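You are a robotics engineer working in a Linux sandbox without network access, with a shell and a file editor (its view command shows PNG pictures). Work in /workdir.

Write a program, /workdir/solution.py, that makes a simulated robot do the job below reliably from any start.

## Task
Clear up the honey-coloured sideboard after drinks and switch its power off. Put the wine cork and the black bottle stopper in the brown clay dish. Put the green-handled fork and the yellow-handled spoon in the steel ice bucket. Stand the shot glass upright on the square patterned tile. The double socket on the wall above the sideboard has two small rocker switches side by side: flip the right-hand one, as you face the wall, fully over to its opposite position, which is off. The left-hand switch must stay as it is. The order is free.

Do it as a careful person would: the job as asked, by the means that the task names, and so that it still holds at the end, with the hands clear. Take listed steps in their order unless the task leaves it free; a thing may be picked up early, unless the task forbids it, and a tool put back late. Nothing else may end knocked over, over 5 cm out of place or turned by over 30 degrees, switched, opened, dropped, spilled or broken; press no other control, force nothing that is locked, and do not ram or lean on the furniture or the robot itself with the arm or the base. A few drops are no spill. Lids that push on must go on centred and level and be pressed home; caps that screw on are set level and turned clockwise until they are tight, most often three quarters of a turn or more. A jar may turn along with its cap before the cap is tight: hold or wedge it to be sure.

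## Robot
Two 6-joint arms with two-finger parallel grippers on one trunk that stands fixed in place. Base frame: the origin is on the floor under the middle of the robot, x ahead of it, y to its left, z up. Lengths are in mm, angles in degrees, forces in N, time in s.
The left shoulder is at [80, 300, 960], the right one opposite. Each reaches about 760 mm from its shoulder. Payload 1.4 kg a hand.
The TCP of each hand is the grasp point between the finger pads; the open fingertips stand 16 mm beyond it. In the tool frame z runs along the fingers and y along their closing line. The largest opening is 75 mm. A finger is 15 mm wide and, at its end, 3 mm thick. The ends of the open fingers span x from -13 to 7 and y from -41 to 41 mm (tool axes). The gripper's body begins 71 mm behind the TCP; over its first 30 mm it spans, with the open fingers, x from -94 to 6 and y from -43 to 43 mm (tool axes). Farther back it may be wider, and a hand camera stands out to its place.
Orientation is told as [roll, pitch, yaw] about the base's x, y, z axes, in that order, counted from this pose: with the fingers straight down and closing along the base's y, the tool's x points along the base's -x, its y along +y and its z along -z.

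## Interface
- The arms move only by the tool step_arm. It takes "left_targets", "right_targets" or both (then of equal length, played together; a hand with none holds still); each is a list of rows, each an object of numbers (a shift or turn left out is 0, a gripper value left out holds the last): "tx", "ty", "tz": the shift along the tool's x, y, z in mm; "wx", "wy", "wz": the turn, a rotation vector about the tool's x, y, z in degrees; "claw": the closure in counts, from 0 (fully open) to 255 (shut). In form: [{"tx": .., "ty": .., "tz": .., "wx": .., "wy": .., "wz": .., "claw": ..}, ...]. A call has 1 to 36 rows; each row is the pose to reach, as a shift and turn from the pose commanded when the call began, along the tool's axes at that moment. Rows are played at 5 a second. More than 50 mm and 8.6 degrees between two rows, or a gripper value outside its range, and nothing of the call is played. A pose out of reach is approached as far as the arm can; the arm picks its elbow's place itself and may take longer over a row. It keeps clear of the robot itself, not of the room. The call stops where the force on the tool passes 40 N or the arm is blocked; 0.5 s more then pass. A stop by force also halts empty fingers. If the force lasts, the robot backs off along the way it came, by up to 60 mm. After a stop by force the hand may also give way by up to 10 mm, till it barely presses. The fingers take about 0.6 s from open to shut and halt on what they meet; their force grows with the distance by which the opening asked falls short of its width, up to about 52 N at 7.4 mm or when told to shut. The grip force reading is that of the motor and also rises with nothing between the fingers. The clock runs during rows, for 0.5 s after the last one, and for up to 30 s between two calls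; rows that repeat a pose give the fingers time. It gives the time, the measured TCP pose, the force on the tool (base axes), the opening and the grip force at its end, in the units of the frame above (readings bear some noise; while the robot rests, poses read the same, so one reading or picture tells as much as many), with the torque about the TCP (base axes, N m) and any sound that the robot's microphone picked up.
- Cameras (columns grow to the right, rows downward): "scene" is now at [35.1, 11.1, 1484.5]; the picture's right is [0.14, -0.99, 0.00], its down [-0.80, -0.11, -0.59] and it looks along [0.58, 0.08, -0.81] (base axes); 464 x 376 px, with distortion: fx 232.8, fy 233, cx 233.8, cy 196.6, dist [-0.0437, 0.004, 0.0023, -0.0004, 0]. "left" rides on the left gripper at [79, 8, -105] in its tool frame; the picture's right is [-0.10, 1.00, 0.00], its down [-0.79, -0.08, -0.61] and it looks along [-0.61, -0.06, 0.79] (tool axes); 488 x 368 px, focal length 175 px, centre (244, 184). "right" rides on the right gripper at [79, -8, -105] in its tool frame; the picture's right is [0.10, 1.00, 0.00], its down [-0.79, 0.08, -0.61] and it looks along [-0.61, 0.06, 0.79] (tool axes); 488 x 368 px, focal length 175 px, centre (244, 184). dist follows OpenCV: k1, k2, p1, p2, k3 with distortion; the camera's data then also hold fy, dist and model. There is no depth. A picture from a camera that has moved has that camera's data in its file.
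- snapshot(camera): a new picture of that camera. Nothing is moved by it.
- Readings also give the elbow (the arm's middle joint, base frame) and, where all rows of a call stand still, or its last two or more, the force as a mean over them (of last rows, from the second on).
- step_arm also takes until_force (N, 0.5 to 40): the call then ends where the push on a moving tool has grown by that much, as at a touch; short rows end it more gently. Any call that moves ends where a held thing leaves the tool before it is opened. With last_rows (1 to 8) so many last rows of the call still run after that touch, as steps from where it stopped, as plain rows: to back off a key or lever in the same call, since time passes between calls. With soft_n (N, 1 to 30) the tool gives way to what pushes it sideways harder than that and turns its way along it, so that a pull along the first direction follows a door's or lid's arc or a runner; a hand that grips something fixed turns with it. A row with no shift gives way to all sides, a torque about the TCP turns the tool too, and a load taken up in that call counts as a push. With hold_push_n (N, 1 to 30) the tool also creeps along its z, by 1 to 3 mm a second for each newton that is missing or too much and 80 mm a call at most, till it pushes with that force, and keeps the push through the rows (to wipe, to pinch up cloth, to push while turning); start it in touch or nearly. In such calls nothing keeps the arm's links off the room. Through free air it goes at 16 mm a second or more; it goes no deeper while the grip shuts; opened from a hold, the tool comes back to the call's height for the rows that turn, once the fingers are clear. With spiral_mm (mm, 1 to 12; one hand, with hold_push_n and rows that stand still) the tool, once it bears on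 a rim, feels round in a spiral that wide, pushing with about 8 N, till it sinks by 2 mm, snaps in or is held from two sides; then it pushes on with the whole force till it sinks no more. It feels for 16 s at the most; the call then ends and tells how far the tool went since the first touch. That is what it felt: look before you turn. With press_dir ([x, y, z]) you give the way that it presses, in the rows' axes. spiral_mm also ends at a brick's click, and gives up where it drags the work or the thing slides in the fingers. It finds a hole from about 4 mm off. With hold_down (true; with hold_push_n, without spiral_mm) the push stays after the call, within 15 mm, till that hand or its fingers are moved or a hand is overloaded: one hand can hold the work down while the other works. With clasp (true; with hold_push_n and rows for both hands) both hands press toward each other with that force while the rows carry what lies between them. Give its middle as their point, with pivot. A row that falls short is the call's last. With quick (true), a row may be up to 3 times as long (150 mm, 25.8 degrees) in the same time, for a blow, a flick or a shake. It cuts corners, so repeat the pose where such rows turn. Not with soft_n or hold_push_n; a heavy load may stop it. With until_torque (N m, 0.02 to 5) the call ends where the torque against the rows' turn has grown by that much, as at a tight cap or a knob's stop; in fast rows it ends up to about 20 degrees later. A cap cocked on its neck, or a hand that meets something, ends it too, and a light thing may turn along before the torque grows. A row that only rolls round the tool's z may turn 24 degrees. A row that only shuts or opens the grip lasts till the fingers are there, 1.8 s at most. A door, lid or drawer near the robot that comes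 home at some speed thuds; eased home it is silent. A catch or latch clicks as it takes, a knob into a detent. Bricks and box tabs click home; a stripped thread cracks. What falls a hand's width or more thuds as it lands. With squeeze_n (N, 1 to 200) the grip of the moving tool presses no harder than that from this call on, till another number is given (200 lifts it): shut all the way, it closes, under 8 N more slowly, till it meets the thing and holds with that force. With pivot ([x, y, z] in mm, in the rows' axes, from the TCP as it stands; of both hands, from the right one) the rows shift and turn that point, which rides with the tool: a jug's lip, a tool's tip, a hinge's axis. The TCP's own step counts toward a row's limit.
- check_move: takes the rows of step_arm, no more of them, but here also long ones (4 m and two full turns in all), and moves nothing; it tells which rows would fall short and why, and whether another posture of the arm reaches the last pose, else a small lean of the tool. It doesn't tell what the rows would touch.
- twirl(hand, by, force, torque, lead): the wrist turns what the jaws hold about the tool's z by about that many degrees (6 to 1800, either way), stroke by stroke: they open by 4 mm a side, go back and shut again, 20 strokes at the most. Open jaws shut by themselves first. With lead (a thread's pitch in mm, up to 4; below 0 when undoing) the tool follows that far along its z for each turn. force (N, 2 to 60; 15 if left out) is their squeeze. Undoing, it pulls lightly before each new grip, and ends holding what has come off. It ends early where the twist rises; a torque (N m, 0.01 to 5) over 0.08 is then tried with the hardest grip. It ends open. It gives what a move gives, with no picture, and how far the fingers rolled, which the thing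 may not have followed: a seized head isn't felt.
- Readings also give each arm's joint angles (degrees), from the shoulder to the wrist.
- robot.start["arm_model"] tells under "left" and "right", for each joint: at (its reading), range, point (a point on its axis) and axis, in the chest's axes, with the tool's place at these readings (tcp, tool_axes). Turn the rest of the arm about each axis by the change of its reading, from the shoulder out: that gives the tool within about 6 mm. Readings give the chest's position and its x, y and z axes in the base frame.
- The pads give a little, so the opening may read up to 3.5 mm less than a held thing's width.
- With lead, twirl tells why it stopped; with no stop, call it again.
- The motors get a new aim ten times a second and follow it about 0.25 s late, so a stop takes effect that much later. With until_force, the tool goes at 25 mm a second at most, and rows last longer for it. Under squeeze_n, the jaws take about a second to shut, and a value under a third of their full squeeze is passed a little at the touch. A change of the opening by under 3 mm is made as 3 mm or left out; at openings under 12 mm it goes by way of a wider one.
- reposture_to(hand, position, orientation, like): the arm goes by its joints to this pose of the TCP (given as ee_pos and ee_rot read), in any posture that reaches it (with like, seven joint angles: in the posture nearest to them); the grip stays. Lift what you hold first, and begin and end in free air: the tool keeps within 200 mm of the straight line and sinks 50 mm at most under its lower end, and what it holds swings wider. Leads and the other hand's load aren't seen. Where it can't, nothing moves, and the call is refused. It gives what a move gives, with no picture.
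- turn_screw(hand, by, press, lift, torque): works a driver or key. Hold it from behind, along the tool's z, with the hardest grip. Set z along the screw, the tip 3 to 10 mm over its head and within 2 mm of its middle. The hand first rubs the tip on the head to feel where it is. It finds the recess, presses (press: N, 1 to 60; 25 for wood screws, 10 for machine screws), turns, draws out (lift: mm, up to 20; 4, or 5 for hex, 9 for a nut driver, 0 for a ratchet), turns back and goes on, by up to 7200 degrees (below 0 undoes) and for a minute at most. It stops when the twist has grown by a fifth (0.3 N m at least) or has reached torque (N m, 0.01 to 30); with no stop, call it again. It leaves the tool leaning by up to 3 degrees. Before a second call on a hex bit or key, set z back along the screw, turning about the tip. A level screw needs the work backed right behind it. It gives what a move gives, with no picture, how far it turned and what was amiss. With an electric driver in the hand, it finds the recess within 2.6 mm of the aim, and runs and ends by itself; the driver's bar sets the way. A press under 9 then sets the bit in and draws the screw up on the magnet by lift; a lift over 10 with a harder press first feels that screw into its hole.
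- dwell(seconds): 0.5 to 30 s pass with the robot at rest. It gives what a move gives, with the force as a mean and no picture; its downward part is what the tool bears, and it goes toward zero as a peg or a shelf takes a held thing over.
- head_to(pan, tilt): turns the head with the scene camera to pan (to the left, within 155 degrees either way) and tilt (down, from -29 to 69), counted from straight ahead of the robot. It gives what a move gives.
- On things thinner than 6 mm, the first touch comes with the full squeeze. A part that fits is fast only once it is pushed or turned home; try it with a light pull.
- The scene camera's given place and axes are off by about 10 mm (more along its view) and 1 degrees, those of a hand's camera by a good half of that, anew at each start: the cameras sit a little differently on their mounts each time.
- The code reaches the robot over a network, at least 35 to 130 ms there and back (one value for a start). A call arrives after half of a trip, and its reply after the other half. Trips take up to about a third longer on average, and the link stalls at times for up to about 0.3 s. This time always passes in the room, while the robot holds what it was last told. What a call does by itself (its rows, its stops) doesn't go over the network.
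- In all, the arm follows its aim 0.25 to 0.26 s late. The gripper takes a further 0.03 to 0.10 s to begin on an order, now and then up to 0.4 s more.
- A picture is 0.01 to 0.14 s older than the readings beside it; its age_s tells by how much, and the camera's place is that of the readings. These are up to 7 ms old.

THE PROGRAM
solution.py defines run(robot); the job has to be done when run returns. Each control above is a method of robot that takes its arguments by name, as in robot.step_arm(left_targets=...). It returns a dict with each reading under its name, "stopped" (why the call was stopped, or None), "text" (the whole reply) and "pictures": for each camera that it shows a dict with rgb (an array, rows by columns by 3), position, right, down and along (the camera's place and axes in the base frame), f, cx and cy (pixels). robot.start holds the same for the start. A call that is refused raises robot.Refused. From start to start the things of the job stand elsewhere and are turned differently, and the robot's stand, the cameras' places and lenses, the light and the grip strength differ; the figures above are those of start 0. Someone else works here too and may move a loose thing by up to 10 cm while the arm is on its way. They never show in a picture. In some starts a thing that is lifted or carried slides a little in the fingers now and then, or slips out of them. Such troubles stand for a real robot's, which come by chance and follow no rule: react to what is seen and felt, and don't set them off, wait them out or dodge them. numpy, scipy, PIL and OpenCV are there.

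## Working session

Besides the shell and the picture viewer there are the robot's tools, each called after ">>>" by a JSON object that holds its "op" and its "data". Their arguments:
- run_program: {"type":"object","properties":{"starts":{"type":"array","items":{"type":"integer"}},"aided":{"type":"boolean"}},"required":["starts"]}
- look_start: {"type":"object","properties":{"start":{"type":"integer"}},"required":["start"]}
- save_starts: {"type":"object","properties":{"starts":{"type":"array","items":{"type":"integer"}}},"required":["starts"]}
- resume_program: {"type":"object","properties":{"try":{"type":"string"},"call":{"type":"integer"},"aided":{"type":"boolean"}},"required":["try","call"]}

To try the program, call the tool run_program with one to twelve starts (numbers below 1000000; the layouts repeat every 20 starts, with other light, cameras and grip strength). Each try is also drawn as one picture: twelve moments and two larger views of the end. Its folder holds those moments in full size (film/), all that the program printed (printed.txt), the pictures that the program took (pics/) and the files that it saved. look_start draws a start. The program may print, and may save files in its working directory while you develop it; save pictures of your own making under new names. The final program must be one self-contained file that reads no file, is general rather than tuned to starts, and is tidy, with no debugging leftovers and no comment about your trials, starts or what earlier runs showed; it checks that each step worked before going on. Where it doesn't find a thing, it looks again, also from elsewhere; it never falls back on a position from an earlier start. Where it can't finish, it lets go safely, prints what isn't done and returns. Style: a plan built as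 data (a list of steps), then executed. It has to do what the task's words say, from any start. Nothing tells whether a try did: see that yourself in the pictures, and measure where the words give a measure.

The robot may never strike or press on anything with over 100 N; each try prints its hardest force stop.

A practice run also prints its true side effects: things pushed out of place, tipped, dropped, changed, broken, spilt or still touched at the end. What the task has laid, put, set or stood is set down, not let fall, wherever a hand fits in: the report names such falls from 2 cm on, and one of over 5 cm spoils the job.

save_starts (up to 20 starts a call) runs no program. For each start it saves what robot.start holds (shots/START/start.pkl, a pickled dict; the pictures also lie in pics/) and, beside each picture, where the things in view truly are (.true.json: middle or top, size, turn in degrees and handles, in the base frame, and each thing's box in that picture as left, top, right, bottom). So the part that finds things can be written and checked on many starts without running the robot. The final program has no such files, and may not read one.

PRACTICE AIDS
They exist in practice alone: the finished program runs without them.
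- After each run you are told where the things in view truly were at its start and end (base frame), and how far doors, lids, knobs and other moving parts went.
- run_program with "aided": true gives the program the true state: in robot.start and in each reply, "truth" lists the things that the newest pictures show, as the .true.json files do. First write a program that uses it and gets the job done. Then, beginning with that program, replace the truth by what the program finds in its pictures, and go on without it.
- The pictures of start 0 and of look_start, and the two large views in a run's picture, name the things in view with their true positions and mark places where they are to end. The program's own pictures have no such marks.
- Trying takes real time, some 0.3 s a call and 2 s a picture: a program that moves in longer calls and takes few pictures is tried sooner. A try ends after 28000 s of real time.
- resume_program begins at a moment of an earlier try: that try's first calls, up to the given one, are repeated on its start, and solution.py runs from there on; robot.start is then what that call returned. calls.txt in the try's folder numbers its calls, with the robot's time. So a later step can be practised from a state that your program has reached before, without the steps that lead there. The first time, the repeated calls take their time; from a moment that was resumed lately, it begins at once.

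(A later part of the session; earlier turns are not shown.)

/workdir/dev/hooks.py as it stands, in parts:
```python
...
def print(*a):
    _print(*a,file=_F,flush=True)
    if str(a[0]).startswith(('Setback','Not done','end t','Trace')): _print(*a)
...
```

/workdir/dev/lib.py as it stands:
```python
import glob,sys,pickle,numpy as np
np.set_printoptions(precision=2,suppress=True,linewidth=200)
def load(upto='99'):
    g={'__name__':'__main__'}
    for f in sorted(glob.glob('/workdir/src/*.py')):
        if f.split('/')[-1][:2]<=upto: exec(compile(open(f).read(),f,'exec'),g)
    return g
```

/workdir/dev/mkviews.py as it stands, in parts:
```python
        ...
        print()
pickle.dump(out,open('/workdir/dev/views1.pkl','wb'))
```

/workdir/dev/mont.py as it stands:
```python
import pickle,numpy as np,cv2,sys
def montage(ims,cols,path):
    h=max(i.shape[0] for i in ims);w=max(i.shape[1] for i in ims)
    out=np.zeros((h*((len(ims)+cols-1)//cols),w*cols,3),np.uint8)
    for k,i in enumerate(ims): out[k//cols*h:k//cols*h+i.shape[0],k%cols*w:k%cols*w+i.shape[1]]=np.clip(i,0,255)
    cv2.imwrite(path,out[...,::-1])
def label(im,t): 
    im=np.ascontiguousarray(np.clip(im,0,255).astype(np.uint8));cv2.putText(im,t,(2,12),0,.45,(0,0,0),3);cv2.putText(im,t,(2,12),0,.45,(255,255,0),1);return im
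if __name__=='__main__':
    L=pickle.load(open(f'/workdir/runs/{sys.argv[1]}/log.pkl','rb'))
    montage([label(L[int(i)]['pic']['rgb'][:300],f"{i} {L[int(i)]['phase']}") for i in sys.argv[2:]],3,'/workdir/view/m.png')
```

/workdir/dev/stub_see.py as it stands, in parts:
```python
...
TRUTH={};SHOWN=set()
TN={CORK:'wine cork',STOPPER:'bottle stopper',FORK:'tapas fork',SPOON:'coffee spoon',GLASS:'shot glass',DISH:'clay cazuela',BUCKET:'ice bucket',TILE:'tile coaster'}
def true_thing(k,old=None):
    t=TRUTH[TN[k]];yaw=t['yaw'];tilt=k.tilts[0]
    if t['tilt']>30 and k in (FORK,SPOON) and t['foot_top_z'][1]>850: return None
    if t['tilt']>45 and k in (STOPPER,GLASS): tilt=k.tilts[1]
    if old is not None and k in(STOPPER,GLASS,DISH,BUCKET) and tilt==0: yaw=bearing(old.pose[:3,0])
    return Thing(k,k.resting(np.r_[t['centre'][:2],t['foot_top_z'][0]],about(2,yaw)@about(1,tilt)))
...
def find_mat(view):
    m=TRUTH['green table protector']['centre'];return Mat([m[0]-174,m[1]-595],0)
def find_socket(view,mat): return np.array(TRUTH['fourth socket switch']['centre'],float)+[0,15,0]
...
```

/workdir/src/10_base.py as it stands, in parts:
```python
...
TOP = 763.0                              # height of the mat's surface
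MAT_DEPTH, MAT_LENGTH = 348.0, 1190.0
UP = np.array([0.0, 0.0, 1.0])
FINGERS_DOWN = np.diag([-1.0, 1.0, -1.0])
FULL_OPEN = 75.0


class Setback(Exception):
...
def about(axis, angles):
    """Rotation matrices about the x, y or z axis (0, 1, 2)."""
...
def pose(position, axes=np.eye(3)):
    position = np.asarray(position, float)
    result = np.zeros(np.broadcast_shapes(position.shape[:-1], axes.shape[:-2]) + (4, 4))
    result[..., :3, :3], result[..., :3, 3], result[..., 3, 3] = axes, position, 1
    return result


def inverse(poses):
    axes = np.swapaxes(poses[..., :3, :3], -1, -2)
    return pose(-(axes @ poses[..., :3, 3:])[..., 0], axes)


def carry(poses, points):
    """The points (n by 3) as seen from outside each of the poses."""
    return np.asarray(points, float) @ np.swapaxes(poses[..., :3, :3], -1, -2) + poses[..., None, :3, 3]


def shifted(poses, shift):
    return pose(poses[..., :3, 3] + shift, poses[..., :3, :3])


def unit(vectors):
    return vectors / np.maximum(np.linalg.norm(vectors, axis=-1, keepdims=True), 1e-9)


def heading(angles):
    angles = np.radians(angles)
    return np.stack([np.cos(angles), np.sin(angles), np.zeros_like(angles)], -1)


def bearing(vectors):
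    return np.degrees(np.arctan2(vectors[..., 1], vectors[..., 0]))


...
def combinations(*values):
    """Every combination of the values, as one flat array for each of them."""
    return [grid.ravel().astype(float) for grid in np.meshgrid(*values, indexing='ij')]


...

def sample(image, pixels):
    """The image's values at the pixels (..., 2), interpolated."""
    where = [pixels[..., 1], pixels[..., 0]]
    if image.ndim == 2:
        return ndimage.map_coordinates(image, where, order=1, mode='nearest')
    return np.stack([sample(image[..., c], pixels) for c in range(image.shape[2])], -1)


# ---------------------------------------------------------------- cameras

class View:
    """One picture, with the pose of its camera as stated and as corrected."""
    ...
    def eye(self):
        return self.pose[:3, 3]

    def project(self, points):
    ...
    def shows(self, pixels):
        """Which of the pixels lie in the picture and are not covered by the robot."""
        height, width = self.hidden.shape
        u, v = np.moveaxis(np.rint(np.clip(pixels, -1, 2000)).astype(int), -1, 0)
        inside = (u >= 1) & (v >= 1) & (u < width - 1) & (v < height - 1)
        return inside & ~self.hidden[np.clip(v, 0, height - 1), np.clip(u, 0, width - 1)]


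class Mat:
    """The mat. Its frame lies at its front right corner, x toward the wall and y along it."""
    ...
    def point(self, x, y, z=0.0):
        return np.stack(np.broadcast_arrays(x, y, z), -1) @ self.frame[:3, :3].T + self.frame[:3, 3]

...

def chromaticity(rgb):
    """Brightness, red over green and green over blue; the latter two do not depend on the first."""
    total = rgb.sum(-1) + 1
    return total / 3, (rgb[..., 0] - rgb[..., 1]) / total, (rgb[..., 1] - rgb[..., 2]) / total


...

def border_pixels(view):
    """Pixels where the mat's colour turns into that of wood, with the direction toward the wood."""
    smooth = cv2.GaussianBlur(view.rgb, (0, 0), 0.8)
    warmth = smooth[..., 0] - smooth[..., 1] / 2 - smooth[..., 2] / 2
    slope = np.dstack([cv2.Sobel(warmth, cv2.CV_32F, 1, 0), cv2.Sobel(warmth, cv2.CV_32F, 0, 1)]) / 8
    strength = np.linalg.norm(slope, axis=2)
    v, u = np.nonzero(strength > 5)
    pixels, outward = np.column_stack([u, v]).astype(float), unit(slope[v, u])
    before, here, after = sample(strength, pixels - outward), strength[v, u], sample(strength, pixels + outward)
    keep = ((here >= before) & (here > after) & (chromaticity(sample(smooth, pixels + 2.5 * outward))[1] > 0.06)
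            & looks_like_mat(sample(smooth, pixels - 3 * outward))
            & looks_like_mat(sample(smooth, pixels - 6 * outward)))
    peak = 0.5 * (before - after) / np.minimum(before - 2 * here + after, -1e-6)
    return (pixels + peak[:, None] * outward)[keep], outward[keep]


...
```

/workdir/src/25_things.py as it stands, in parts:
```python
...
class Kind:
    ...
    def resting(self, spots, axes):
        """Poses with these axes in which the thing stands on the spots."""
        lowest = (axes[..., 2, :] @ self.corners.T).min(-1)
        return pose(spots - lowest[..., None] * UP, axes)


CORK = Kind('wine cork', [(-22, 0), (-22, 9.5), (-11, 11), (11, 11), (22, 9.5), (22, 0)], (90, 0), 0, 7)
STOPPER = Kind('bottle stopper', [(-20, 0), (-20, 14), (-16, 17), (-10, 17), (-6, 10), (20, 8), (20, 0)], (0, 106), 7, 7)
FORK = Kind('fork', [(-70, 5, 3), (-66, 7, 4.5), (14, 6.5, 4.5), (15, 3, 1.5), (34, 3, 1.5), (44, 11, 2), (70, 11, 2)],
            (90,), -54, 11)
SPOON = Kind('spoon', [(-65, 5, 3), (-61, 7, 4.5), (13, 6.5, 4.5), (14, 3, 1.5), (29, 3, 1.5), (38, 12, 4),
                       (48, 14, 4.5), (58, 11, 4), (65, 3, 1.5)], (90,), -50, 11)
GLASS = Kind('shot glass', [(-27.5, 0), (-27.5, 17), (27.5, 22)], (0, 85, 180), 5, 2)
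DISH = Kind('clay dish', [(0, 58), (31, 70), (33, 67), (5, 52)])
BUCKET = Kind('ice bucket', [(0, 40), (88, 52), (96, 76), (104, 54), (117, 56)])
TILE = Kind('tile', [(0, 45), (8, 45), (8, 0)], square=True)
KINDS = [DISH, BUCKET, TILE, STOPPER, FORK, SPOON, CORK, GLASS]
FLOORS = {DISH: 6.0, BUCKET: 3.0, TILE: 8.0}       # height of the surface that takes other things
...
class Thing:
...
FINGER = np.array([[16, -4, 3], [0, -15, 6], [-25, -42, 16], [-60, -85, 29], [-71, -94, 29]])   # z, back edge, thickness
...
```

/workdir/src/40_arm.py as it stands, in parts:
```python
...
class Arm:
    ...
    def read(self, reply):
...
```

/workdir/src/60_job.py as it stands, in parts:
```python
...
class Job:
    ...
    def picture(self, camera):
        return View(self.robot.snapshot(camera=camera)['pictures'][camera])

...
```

View /workdir/view/m.png

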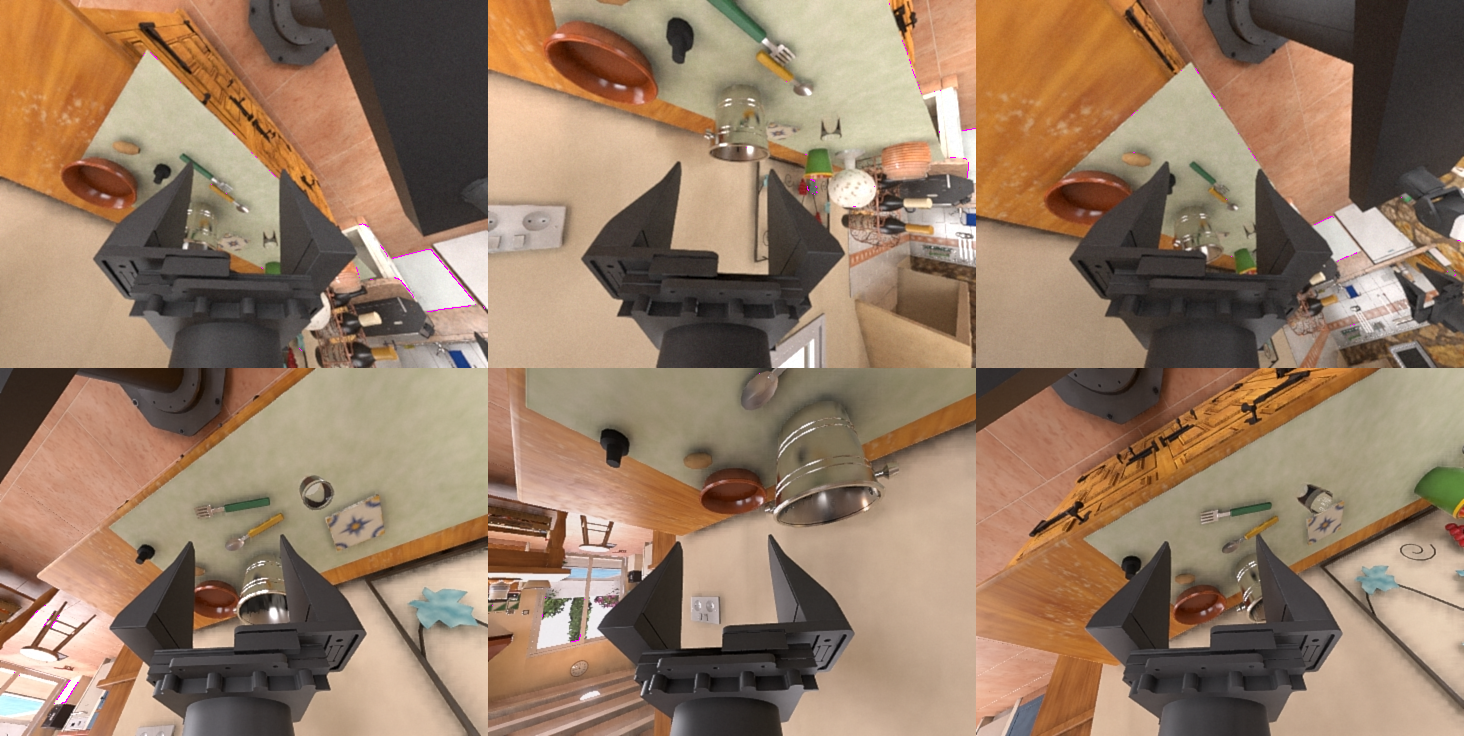

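```bash
cd /workdir && python3 - <<'E'
p='src/10_base.py';s=open(p).read()
s=s.replace('''FULL_OPEN = 75.0
''','''FULL_OPEN = 75.0
MAT_COLOUR = np.array([168.0, 176.0, 155.0])   # every picture is balanced so that the mat has this colour
''')
a=s.index('def chromaticity');b=s.index('def border_pixels')
s=s[:a]+'''def tints(rgb):
    """Brightness, red over green and green over blue, as logarithms that are zero for the mat."""
    red, green, blue = np.moveaxis(np.log((np.maximum(rgb, 0) + 4) / (MAT_COLOUR + 4)), -1, 0)
    return np.stack([(red + green + blue) / 3, red - green, green - blue], -1)


def looks_like_mat(rgb):
    return (np.abs(tints(rgb)) < [0.7, 0.075, 0.14]).all(-1)


def colour_gains(view, points):
    """Gains that give the mat its colour, or None. The mat is the least red wide area among the points."""
    pixels = view.project(points)
    colours = sample(cv2.GaussianBlur(view.rgb, (0, 0), 1.5), pixels[view.shows(pixels)])
    colours = colours[(colours.min(1) > 60) & (colours.max(1) < 250)]
    if len(colours) < 60:
        return None
    hues = tints(colours)[:, 1:]
    low, high = np.percentile(hues[:, 0], [8, 25])
    alike = (np.abs(hues - np.median(hues[(hues[:, 0] >= low) & (hues[:, 0] <= high)], 0)) < [0.05, 0.09]).all(1)
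    return MAT_COLOUR / np.median(colours[alike], 0) if alike.sum() >= 40 else None


'''+s[b:]
s=s.replace("(chromaticity(sample(smooth, pixels + 2.5 * outward))[1] > 0.06)","(tints(sample(smooth, pixels + 2.5 * outward))[:, 1] > 0.17)")
open(p,'w').write(s)
E
cat > dev/data.py <<'E'
from lib import *
from mont import *
import glob,os,types
TN={'wine cork':'wine cork','bottle stopper':'bottle stopper','fork':'tapas fork','spoon':'coffee spoon','shot glass':'shot glass','clay dish':'clay cazuela','ice bucket':'ice bucket','tile':'tile coaster'}
def entries(pats,old=False):
    for p in pats:
        for f in sorted(glob.glob(f'/workdir/runs/{p}/log.pkl')):
            L=pickle.load(open(f,'rb'))
            if isinstance(L,dict): continue
            for i,e in enumerate(L):
                e['id']=f.split('/')[-2].replace('_start','s')+f':{i}';yield e
    if old:
        for i,(r,s,pic,T,th,M,o) in enumerate(pickle.load(open('/workdir/dev/views1.pkl','rb'))):
            m=th['green table protector']['centre'];F=np.eye(4);F[:3,3]=[m[0]-174,m[1]-595,763]
            yield dict(id=f'o{r}:{i}',side=s,pic=pic,pose=T,truth=th,shown=set(th),mat=F,tool=T@np.linalg.inv(M),opening=o,load=None,calibrated=True,phase='cal',bones=None)
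def true_thing(G,k,e):
    t=e['truth'].get(TN[k.name])
    if t is None: return None
    tilt=k.tilts[0]
    if t['tilt']>45 and len(k.tilts)>1: tilt=k.tilts[1]
    return G['Thing'](k,k.resting(np.r_[t['centre'][:2],t['foot_top_z'][0]],G['about'](2,t['yaw'])@G['about'](1,tilt)))
def rectified(G,v,centre,half,n=150):
    "crop around centre, turned so that world-up is up"
    z=G['unit'](centre-v.eye);x=G['unit'](np.cross(z,[0,0,1.]));y=np.cross(z,x);g=np.linspace(-half,half,n)
    P=centre+g[None,:,None]*x+g[:,None,None]*y;px=v.project(P)
    im=cv2.remap(v.rgb,px[...,0].astype(np.float32),px[...,1].astype(np.float32),cv2.INTER_CUBIC)
    def proj(Q):
        d=Q-v.eye;d=d*(np.linalg.norm(centre-v.eye)/(d@z))[...,None]+v.eye-centre
        return (np.stack([d@x,d@y],-1)/half+1)*(n-1)/2
    return im,proj,np.degrees(np.arcsin(-z[2]))
E
cd dev && python3 - <<'E'
from data import *
G=load('25');globals().update({k:v for k,v in G.items() if not k.startswith('__')})
C={GLASS:[],BUCKET:[],TILE:[]}
for e in entries(['004*','005*'],True):
    if e['side']!='scene' and not e['calibrated']: continue
    if e['side']=='scene' and e['t']>100: continue
    v=View(e['pic']);v.pose=e['pose'];mat=Mat(e['mat'][:2,3],0)
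    if e['side']!='scene': v.hidden[160:]=True
    g=colour_gains(v,mat.point(*combinations(np.arange(20,340,10),np.arange(20,700,10))))
    if g is None: continue
    v.rgb=v.rgb*g.astype(np.float32)
    for k,half in((GLASS,50),(BUCKET,100),(TILE,75)):
        t=true_thing(G,k,e)
        if t is None or (e['load'] and e['load'][0]==k.name): continue
        P=carry(t.pose,k.corners)
        if v.shows(v.project(P)).mean()<.95 or (e['side']!='scene' and np.linalg.norm(t.position-v.eye)>330): continue
        im,proj,el=rectified(G,v,P.mean(0),half)
        for r in k.rings[[1,-1] if k is GLASS else [0,-1] if k is BUCKET else [1]]:
            for p in proj(carry(t.pose,r[::6])): cv2.circle(im,tuple(np.rint(p).astype(int)),0,(255,0,255),-1)
        C[k].append((e['side']=='scene',el,label(im,f'{el:.0f}')))
ims=[]
for k,n in((GLASS,24),(BUCKET,14),(TILE,5)):
    c=sorted([x for x in C[k] if not x[0]],key=lambda x:x[1]);s=[x for x in C[k] if x[0]];print(len(c),len(s))
    ims+=[c[int(i)][2] for i in np.linspace(0,len(c)-1,n)]+[x[2] for x in s[::2][:6 if k is not TILE else 5]]
montage(ims,10,'../view/m.png')
E
```

```text
36 14
5 14
10 14
```

View /workdir/view/m.png

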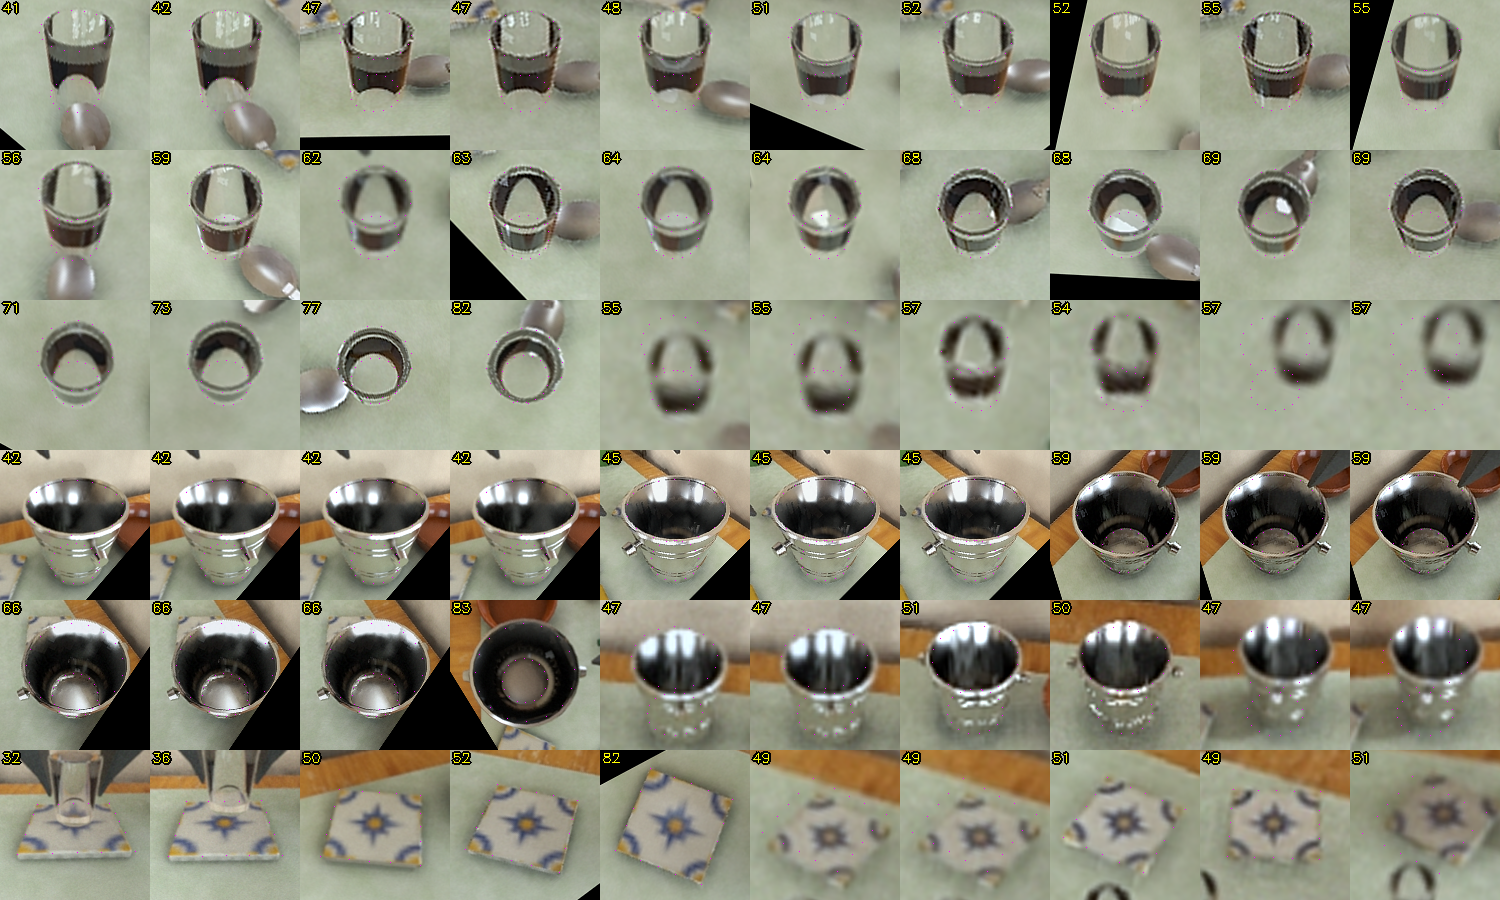

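```bash
cd /workdir/dev && python3 - <<'E'
from data import *
G=load('25');globals().update({k:v for k,v in G.items() if not k.startswith('__')})
ims=[]
for e in entries(['004*','005*']):
    if e['side']=='scene' or e['phase']!='switch': continue
    v=View(e['pic']);v.pose=e['pose'];c=np.array(e['truth']['fourth socket switch']['centre'])+[0,15,0]
    if e['id'] in('004s0:52','004s0:53','004s0:54','004s0:55','004s0:50','004s0:58','004s0:51'): continue
    y,z=np.meshgrid(np.arange(85,-85,-.5),np.arange(30,-80,-.5));px=v.project(c+np.dstack([0*y+1,y,z])).astype(np.float32)
    im=cv2.remap(v.rgb,px[...,0],px[...,1],cv2.INTER_CUBIC)
    g=cv2.GaussianBlur(im.mean(2),(0,0),2);d=cv2.GaussianBlur(g,(0,0),8)-g
    m=(d==ndimage.maximum_filter(d,15))&(d>25)&(z<-15)&(z>-50)&(np.abs(y)<60)
    print(e['id'],e['truth']['fourth socket switch']['now'],(v.eye-c).round(),np.c_[y[m],z[m]][np.argsort(y[m])].tolist())
    im[60,::4]=[255,0,0];im[::4,[140,200]]=[255,0,0]
    ims.append(label(im,e['id']))
montage(ims,4,'../view/m.png')
E
```

```text
004s0:48 7.0 [-136.  -23.  -93.] [[-58.5, -27.5], [-41.0, -39.5], [-22.5, -39.5], [22.5, -39.5], [41.0, -39.5], [59.0, -28.0]]
004s0:49 7.0 [-169.  -19.  -90.] [[-58.0, -26.0], [-40.0, -38.0], [-21.5, -38.0], [24.0, -38.0], [42.5, -38.0]]
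004s0:56 -7.0 [-134.  -22.  -91.] [[-58.0, -27.5], [-40.5, -39.5], [-22.0, -39.5], [23.5, -39.5], [41.5, -39.5]]
004s0:57 -7.0 [-170.  -20.  -90.] [[-57.5, -27.0], [-40.0, -39.0], [-21.5, -39.0], [19.0, -48.5], [24.5, -39.0], [43.0, -39.0]]
005s6:50 7.0 [-176.  -18.  -85.] [[-44.0, -39.5], [-25.0, -39.5], [20.0, -39.5], [38.5, -39.5]]
005s6:51 7.0 [-141.  -20.  -88.] [[-48.5, -48.0], [-43.0, -40.0], [-24.5, -40.0], [20.5, -40.0], [39.0, -40.0]]
005s6:52 -7.0 [-143.  -23.  -91.] [[-43.5, -38.5], [-25.0, -38.5], [20.5, -38.5], [38.5, -38.5]]
005s8:47 7.0 [-165.  -28.  -97.] [[-58.5, -27.0], [-41.0, -38.5], [-35.5, -22.0], [-22.5, -38.5], [23.0, -38.5], [41.5, -38.5]]
005s8:48 7.0 [-130.  -38. -100.] [[-59.0, -28.0], [-41.5, -39.5], [-23.5, -39.5], [22.0, -39.5], [40.0, -39.5], [58.5, -28.0]]
005s8:49 -7.0 [-130.  -32. -106.] [[-58.5, -26.5], [-40.5, -38.5], [-22.5, -38.5], [23.0, -38.5], [41.5, -38.5], [59.5, -27.0]]
```

View /workdir/view/m.png

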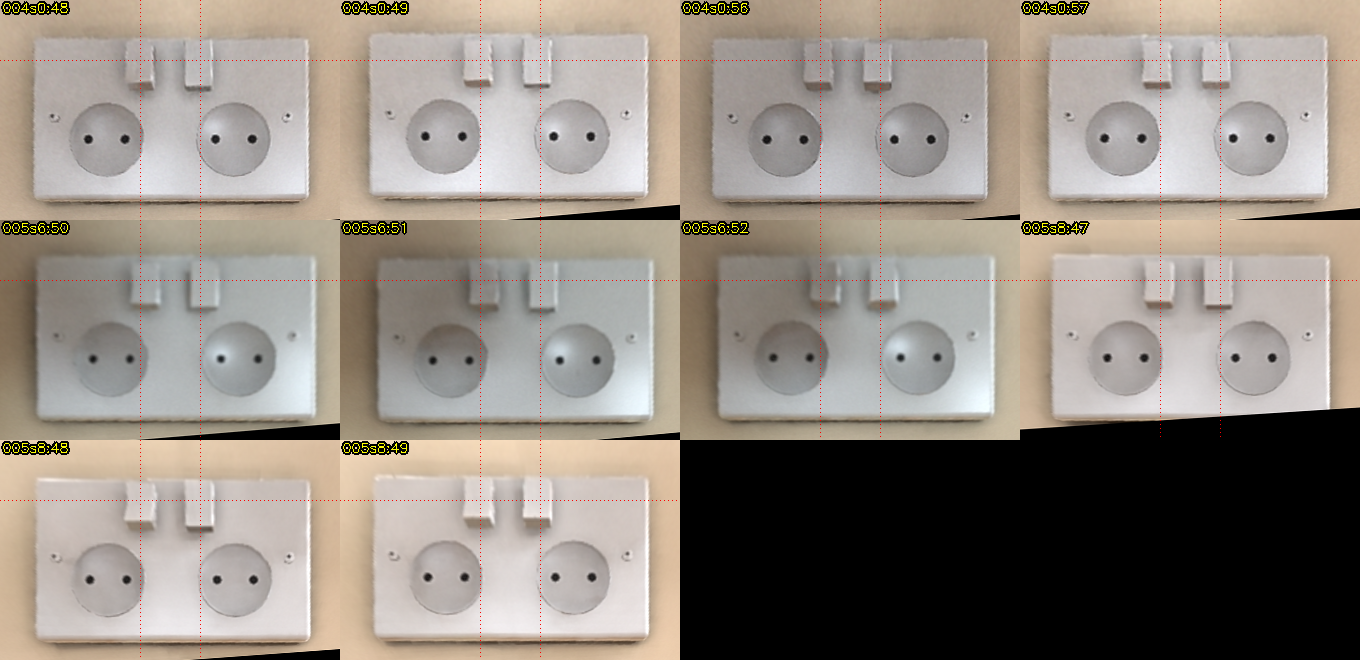

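```bash
cd /workdir && cat > src/30_see.py <<'E'


# ---------------------------------------------------------------- finding the things

def ramp(values, zero, one):
    return np.clip((values - zero) / (one - zero), 0, 1)


def likeness(colour, shade, red, yellow):
    """How much pixels with these tints look like the colour, from 0 to 1."""
    dull = ramp(np.abs(red), 0.5, 0.3) * ramp(np.abs(yellow), 0.55, 0.35)
    if colour == 'clay':
        return ramp(red, 0.2, 0.42) * ramp(red - 0.75 * yellow, 0.05, 0.18) * ramp(shade, -0.15, -0.45)
    if colour == 'black':
        return ramp(shade, -0.55, -1.15) * dull
    if colour == 'cork':
        return ramp(red, 0.07, 0.18) * ramp(yellow, 0.03, 0.14) * ramp(red + yellow, 0.95, 0.75) * ramp(shade, -1.4, -1)
    if colour == 'green':
        return ramp(red, -0.08, -0.3)
    if colour == 'yellow':
        return ramp(yellow - 1.5 * red, 0.05, 0.25) * ramp(yellow, 0.2, 0.5) * ramp(red, -0.05, 0.08)
    if colour == 'steel':
        return np.maximum(ramp(np.abs(shade), 0.15, 0.45), ramp(red, 0.03, 0.09)) * dull
    if colour == 'glaze':
        return ramp(red - 0.3 * yellow, 0.025, 0.07) * ramp(red + yellow, 0.45, 0.25) * ramp(shade, -1.2, -0.8)
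    if colour == 'blue':
        return ramp(shade + yellow, -0.2, -0.55) * dull
    return ramp(shade, -0.1, -0.7) * dull


def drum(low, high, low_radius, high_radius):
    ring = heading(np.arange(0, 360, 15.0))
    return np.r_[ring * low_radius + low * UP, ring * high_radius + high * UP]


def solid(kind, first, last):
    return kind.rings[first:last + 1, ::4].reshape(-1, 3)


# For each kind: the score it must reach, and its marks as colour, weight and the convex solids that have the colour.
LOOKS = {
    DISH: (0.4, [('clay', 1, [solid(DISH, 0, 2)])]),
    BUCKET: (0.3, [('black', 0.5, [drum(116, 117, 51, 51)]), ('edge', 0.5, [drum(116, 117, 53, 53)])]),
    TILE: (0.3, [('glaze', 0.7, [solid(TILE, 0, 1)]), ('blue', 0.3, [drum(8, 8, 15, 15)])]),
    STOPPER: (0.35, [('black', 1, [solid(STOPPER, 1, 4), solid(STOPPER, 4, 5)])]),
    FORK: (0.35, [('green', 0.75, [solid(FORK, 0, 2)]), ('steel', 0.25, [solid(FORK, 2, 4), solid(FORK, 4, 6)])]),
    SPOON: (0.35, [('yellow', 0.75, [solid(SPOON, 0, 2)]), ('steel', 0.25, [solid(SPOON, 2, 4), solid(SPOON, 4, 8)])]),
    CORK: (0.3, [('cork', 1, [solid(CORK, 1, 4)])]),
    GLASS: (0.2, [('glass', 1, [drum(-18, 27.5, 18, 22)])]),
}


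def outline(view, solids):
    """Points round the silhouette of the solids, and for each the outward direction in the picture."""
    hulls = [points[cv2.convexHull(view.project(points).astype(np.float32), returnPoints=False)[:, 0]] for points in solids]
    polygons = [view.project(hull) for hull in hulls]
    lengths = [np.r_[0, np.cumsum(np.linalg.norm(np.roll(p, -1, 0) - p, axis=1))] for p in polygons]
    spacing, points, ways = sum(length[-1] for length in lengths) / 48 + 1e-6, [], []
    for hull, length, polygon in zip(hulls, lengths, polygons):
        places = np.arange(spacing / 2, length[-1], spacing)
        on, before, after = (np.column_stack([np.interp(places + shift * spacing, length[:-1], column, period=length[-1])
                                              for column in hull.T]) for shift in (0, -0.3, 0.3))
        free = [all(other is polygon or cv2.pointPolygonTest(other.astype(np.float32), pixel, True) < -0.5
                    for other in polygons) for pixel in view.project(on).tolist()]
        points.append(on[free])
        ways.append(unit(view.project(after) - view.project(before))[free][:, ::-1] * [1, -1])
    return np.concatenate(points), np.concatenate(ways)


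def hide(view, solids, margin):
    """Marks what the convex solids cover in the picture."""
    mask = np.zeros(view.hidden.shape, np.uint8)
    for points in solids:
        hull = cv2.convexHull(np.clip(view.project(points), -3000, 3000).astype(np.int32))
        cv2.fillConvexPoly(mask, hull, 1)
    view.hidden |= cv2.dilate(mask, np.ones((2 * margin + 1,) * 2, np.uint8)) > 0


def box(xs, ys, zs):
    return np.column_stack(combinations(xs, ys, zs))


def hide_hand(view, tool, opening, load):
    solids = [box([-94, 6], [-50, 50], [-160, -60])]
    for side in (-1, 1):
        cuts = [box([back, 7], side * (opening / 2 + np.array([0, thickness])), [z]) for z, back, thickness in FINGER]
        solids += [np.r_[near, far] for near, far in zip(cuts, cuts[1:])]
    if load:
        solids += [carry(load.pose, points) for _, _, parts in LOOKS[load.kind][1] for points in parts]
    hide(view, [carry(tool, points) for points in solids], 3)


def hide_arm(view, bones, tool):
    joints = np.r_[bones, carry(tool, [[-44, 0, -160]])][:, None] + box(*[[-40, 40]] * 3)
    camera = carry(tool, np.r_[box([66, 92], [-20, 20], [-120, -90]), [[-15, 0, -150]]])
    hide(view, [camera, *np.concatenate([joints[:-1], joints[1:]], 1)], 3)


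def floor_under(position, kind, things):
    """The height on which a thing at this position rests."""
    for holder, radius in ((DISH, 55), (TILE, 45)):
        if kind not in FLOORS and holder in things and np.linalg.norm((things[holder].position - position)[:2]) < radius:
            return TOP + FLOORS[holder]
    return TOP


class Sight:
    """Finds things in one view by how well their outlines part their own colours from the surroundings."""

    CELL = 4.0

    def __init__(self, view, mat):
        self.view, self.mat, self.maps = view, mat, {}
        self.tints = np.moveaxis(tints(cv2.GaussianBlur(view.rgb, (0, 0), 0.7)), -1, 0)
        self.cells = mat.point(*np.meshgrid(np.arange(-30, MAT_DEPTH + 60, self.CELL),
                                            np.arange(-120, MAT_LENGTH, self.CELL), indexing='ij'))

    def map(self, colour):
        if colour not in self.maps:
            self.maps[colour] = cv2.GaussianBlur(likeness(colour, *self.tints).astype(np.float32), (0, 0), 0.6)
        return self.maps[colour]

    def scores(self, thing, shifts, blur):
        """For each shift of the thing: the evidence along its outline, and the share of that which is in view."""
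        view, evidence, share = self.view, 0, 0
        reach = max(1.4, blur * view.focal[0] / np.linalg.norm(thing.position - view.eye))
        for colour, weight, solids in LOOKS[thing.kind][1]:
            points, outward = outline(view, [carry(thing.pose, points) for points in solids])
            if not len(points):
                continue
            pixels, step = view.project(points + shifts[:, None]), reach * outward
            if colour == 'edge':
                across, along = (np.abs(sample(self.tints[0], pixels + way) - sample(self.tints[0], pixels - way))
                                 for way in (step, step[:, ::-1] * [1, -1]))
                signs = (across - along) / (across + along + 0.2)
            else:
                signs = sample(self.map(colour), pixels - step) - sample(self.map(colour), pixels + step)
            shown = view.shows(pixels - step) & view.shows(pixels + step)
            evidence, share = evidence + weight * (signs * shown).mean(1), share + weight * shown.mean(1)
        return evidence + 0 * shifts[:, 0], share + 0 * shifts[:, 0]

    def best_near(self, things, span, step, blur):
        """The best of the things, each tried at shifts up to the span: score, share in view and thing."""
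        shifts = box(*[np.arange(-span, span + 0.01, step)] * 2, [0])
        best = (-np.inf,)
        for thing in things:
            evidence, share = self.scores(thing, shifts, blur)
            i = evidence.argmax()
            if evidence[i] > best[0]:
                best = evidence[i], share[i], Thing(thing.kind, shifted(thing.pose, shifts[i]))
        return best[0] / max(best[1], 0.1), best[1], best[2]

    def refine(self, thing, span=15):
        mark = carry(thing.pose, LOOKS[thing.kind][1][0][2][0]).mean(0)
        for span, step, blur, angle in ((span, 3, 3.5, 6), (3, 1, 1.5, 2), (1, 0.5, 0, 0.7)):
            angles = [0] if thing.standing and not thing.kind.square else angle * np.arange(-2, 3)
            turned = [Thing(thing.kind, pose(mark, about(2, a)) @ pose(-mark) @ thing.pose) for a in angles]
            score, share, better = self.best_near(turned, span, step, blur)
            mark, thing = carry(better.pose @ inverse(thing.pose), [mark])[0], better
        return score, share, thing

    def top_view(self, image, height):
        """The image laid out over the sideboard at a height, and where that is in view."""
        pixels = self.view.project(self.cells + height * UP)
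        return sample(image, pixels), self.view.shows(pixels)

    def candidates(self, kind, things):
        """Fits of the kind at the few places where its main colour stands out most."""
        colour, _, solids = LOOKS[kind][1][0]
        mark = np.concatenate(solids).mean(0)
        height = carry(kind.resting(np.zeros(3), about(1, kind.tilts[0])), [mark])[0, 2]
        flat, shown = self.top_view(self.map(colour), height)
        size = (0.5 * kind.half_widths.max() + 3) / self.CELL
        peaks = ndimage.gaussian_filter(flat * shown, size) - ndimage.gaussian_filter(flat * shown, 2.2 * size)
        peaks[(peaks < ndimage.maximum_filter(peaks, 9)) | ~shown] = 0
        order = np.argsort(-peaks.ravel())[:5]
        for spot in self.cells.reshape(-1, 3)[order[peaks.ravel()[order] > max(0.04, 0.3 * peaks.max())]]:
            floor = floor_under(spot, kind, things)
            spot = self.view.eye + (spot + height * UP - self.view.eye) * (1 - (floor - TOP) / (self.view.eye[2] - TOP - height))
            for tilt in kind.tilts:
                yaws = np.arange(0, 90, 15) if kind.square else [0] if tilt % 180 == 0 else np.arange(0, 360, 15)
                axes = about(2, np.array(yaws, float)) @ about(1, tilt)
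                poses = kind.resting((spot - axes @ mark) * [1, 1, 0] + floor * UP, axes)
                score, share, thing = self.refine(self.best_near([Thing(kind, p) for p in poses], 16, 4, 3.5)[2], 6)
                yield score * (1 if tilt == kind.tilts[0] else 0.85), share, thing

    def find(self, kind, things):
        fits = [(score * min(share, 0.8), thing) for score, share, thing in self.candidates(kind, things)
                if score >= LOOKS[kind][0] and share > 0.45 and not clashes(thing, things)]
        return max(fits, key=lambda fit: fit[0])[1] if fits else None

    def cover(self, thing):
        """Keeps later searches off a thing that has been found."""
        if thing.kind not in (DISH, TILE):
            hide(self.view, [carry(thing.pose, points) for _, _, solids in LOOKS[thing.kind][1] for points in solids], 1)

    def find_all(self):
        things = {}
        for kind in KINDS:
            thing = self.find(kind, things)
            if thing:
                things[kind] = thing
                self.cover(thing)
        return things

    def follow_all(self, things):
        """Those of the things that this view shows well near where they are thought to be, measured anew."""
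        seen = {}
        for kind in KINDS:
            thing = things.get(kind)
            if thing and np.linalg.norm(thing.position - self.view.eye) < 400 and self.scores(thing, np.zeros((1, 3)), 0)[1] > 0.3:
                score, share, thing = self.refine(thing)
                if score >= LOOKS[kind][0] and share > 0.4:
                    seen[kind] = thing
                    self.cover(thing)
        return seen


def clashes(thing, things):
    """Whether the thing would be where the bucket stands, or one holder in another."""
    return any(np.linalg.norm((other.position - thing.position)[:2]) < (85 if thing.kind in FLOORS else 45)
               for kind, other in things.items()
               if kind is not thing.kind and (kind is BUCKET or (kind in FLOORS and thing.kind in FLOORS)))
E
python3 - <<'E'
p='/workdir/src/10_base.py';s=open(p).read()
a=s.index('def sample(');b=s.index('# ---------------------------------------------------------------- cameras')
s=s[:a]+'''def sample(image, pixels):
    """The image's values at the pixels (..., 2), interpolated."""
    if image.ndim == 3:
        return np.stack([sample(image[..., c], pixels) for c in range(image.shape[2])], -1)
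    return ndimage.map_coordinates(image, [pixels[..., 1], pixels[..., 0]], order=1, mode='nearest')


'''+s[b:]
open(p,'w').write(s)
E
cat > dev/seetest.py <<'E'
from data import *
import time
G=load('35');globals().update({k:v for k,v in G.items() if not k.startswith('__')})
BY={k.name:k for k in KINDS}
def mkview(e,gains={}):
    v=View(e['pic']);v.pose=e['pose'];mat=Mat(e['mat'][:2,3],bearing(e['mat'][:3,0]))
    if e['tool'] is not None:
        hide_hand(v,e['tool'],e['opening'],Thing(BY[e['load'][0]],e['load'][1]) if e['load'] else None)
        if e['side']=='scene': hide_arm(v,e['bones'],e['tool'])
    key=(e['id'].split(':')[0],e['side']);g=colour_gains(v,mat.point(*combinations(np.arange(20,340,10),np.arange(20,700,10))))
    if g is not None: gains[key]=g
    v.rgb=v.rgb*gains.get(key,np.ones(3)).astype(np.float32)
    return v,mat
def err(t,tr):
    k=t.kind;d=t.position+k.grip_place*t.axis-tr.position-k.grip_place*tr.axis
    per=90 if k.square else 180 if k is CORK else 360
    a=0 if (t.standing and not k.square) else (bearing(t.pose[:3,0] if k.square else t.axis)-bearing(tr.pose[:3,0] if k.square else tr.axis)+per/2)%per-per/2
    return d,a
def draw(v,things,col=(255,0,255),z=1):
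    im=cv2.resize(v.rgb,None,fx=z,fy=z,interpolation=cv2.INTER_CUBIC);im[cv2.resize(v.hidden.astype(np.uint8),None,fx=z,fy=z,interpolation=0)>0]*=.75
    for t in things:
        for _,_,S in LOOKS[t.kind][1]:
            for p in v.project(outline(v,[carry(t.pose,s) for s in S])[0]): cv2.circle(im,tuple(np.rint((p+.5)*z-.5).clip(-9,5000).astype(int).tolist()),0,col,-1)
    return im
def inbucket(k,e): return k in(FORK,SPOON) and e['truth'][TN[k.name]]['foot_top_z'][1]>830
if __name__=='__main__':
    rng=np.random.default_rng(0);R={k:[] for k in KINDS};t0=time.time();n=0
    for e in entries(sys.argv[1:],True):
        if e['side']=='scene' or not e['calibrated'] or e['phase']=='switch': continue
        v,mat=mkview(e);S=Sight(v,mat);n+=1
        for k in KINDS:
            tr=true_thing(G,k,e)
            if tr is None or TN[k.name] not in e['shown'] or (e['load'] and e['load'][0]==k.name) or inbucket(k,e) or np.linalg.norm(tr.position-v.eye)>400: continue
            if S.scores(tr,np.zeros((1,3)),0)[1][0]<.4: continue
            sc,sh,t=S.refine(Thing(k,shifted(tr.pose,np.r_[rng.normal(size=2)*4,0])))
            off=Thing(k,shifted(tr.pose,heading(rng.uniform(0,360))*rng.uniform(45,100)));so,sho,_=S.refine(off)
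            d,a=err(t,tr);ray=unit((tr.position-v.eye)*[1,1,0]);S.cover(t)
            R[k].append((sc,sh,d@ray,np.cross(ray,d)[2],a,so if sho>.4 else 0,e['id'],e['phase']))
    print('views',n,time.time()-t0)
    for k,r in R.items():
        A=np.array([x[:6] for x in r]);P=lambda x,p:np.percentile(x,p).round(2)
        print(k.name.ljust(15),len(A),'score',P(A[:,0],[0,5,50]),'false',P(A[:,5],[50,95,100]),'along',P(A[:,2],[5,50,95]),'side',P(abs(A[:,3]),[50,95]),'ang',P(abs(A[:,4]),[50,95]))
        print('    ',[(x[6],round(x[0],2),round(x[1],1),round(np.hypot(x[2],x[3]))) for x in r if (np.hypot(x[2],x[3])>6 or x[0]<LOOKS[k][0])][:8].__repr__().replace('np.float64',''))
E
cd dev && python3 seetest.py '004*' '005*'
```

```text
views 280 24.61505699157715
clay dish       93 score [0.36 0.51 0.72] false [0.07 0.16 0.28] along [-3.23 -0.45  3.79] side [0.97 3.83] ang [0. 0.]
     [('004s0:63', (0.39), (0.8), 1), ('005s6:37', (0.36), (0.9), 1), ('o1:39', (0.51), (0.5), 6), ('o1:43', (0.52), (0.8), 7), ('o9:136', (0.69), (1.0), 7), ('o9:151', (0.75), (0.8), 7), ('o9:153', (0.71), (0.9), 6)]
ice bucket      101 score [0.08 0.1  0.29] false [0.06 0.16 0.33] along [-14.77   0.8   18.77] side [ 5.55 10.89] ang [0. 0.]
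     [('004s0:22', (0.2), (0.9), 12), ('004s0:27', (0.22), (0.9), 12), ('004s0:29', (0.27), (0.8), 14), ('004s0:30', (0.13), (0.5), 17), ('004s0:32', (0.26), (0.8), 25), ('004s0:33', (0.12), (0.7), 22), ('004s0:35', (0.26), (0.8), 20), ('004s0:36', (0.12), (0.7), 29)]
tile            68 score [0.19 0.36 0.57] false [0.08 0.16 0.29] along [-0.98  1.53  5.87] side [1.25 5.47] ang [0.7  5.48]
     [('004s0:44', (0.48), (0.4), 11), ('005s6:28', (0.42), (0.8), 6), ('005s6:45', (0.46), (0.9), 6), ('005s6:46', (0.3), (0.7), 3), ('005s8:43', (0.19), (0.8), 18), ('005s8:45', (0.24), (0.9), 2), ('o9:143', (0.64), (0.9), 10), ('o13:184', (0.7), (0.8), 12)]
bottle stopper  152 score [0.26 0.48 0.83] false [0.   0.09 0.45] along [-2.83 -0.35  3.62] side [0.76 2.34] ang [0. 0.]
     [('005s6:40', (0.41), (0.9), 6), ('005s6:41', (0.32), (0.8), 18), ('005s6:42', (0.49), (1.0), 9), ('005s6:43', (0.47), (0.9), 15), ('005s8:34', (0.53), (1.0), 10), ('005s8:35', (0.39), (1.0), 24), ('005s8:37', (0.26), (0.8), 7), ('005s8:39', (0.44), (1.0), 18)]
fork            118 score [0.49 0.57 0.7 ] false [0.03 0.35 0.42] along [-1.14  0.93  4.38] side [0.78 2.47] ang [0.7  1.49]
     [('o4:88', (0.71), (0.6), 9), ('o4:91', (0.55), (0.7), 12), ('o4:94', (0.57), (0.6), 15), ('o9:119', (0.56), (1.0), 7)]
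spoon           114 score [0.39 0.57 0.68] false [0.02 0.28 0.45] along [-1.02  0.89  3.47] side [0.84 2.44] ang [0.  1.3]
     [('o13:156', (0.47), (1.0), 6), ('o13:184', (0.71), (1.0), 8), ('o13:190', (0.72), (1.0), 6)]
wine cork       114 score [0.25 0.32 0.55] false [0.06 0.31 0.39] along [-2.18  2.79  7.2 ] side [1.38 5.15] ang [ 2.6 14. ]
     [('004s0:36', (0.38), (1.0), 6), ('004s0:38', (0.53), (1.0), 7), ('004s0:39', (0.54), (1.0), 7), ('004s0:60', (0.29), (1.0), 27), ('004s0:61', (0.27), (1.0), 7), ('004s0:62', (0.25), (1.0), 13), ('004s0:63', (0.36), (0.9), 19), ('005s6:40', (0.53), (1.0), 6)]
shot glass      100 score [0.06 0.23 0.43] false [0.04 0.14 0.15] along [-0.64  2.42  6.15] side [0.78 2.32] ang [0. 0.]
     [('005s6:27', (0.22), (1.0), 14), ('005s6:28', (0.06), (1.0), 3), ('005s8:29', (0.18), (1.0), 3), ('005s8:30', (0.18), (1.0), 3), ('o1:13', (0.39), (1.0), 6), ('o1:37', (0.42), (1.0), 6), ('o9:138', (0.42), (1.0), 7), ('o9:140', (0.44), (1.0), 6)]
```

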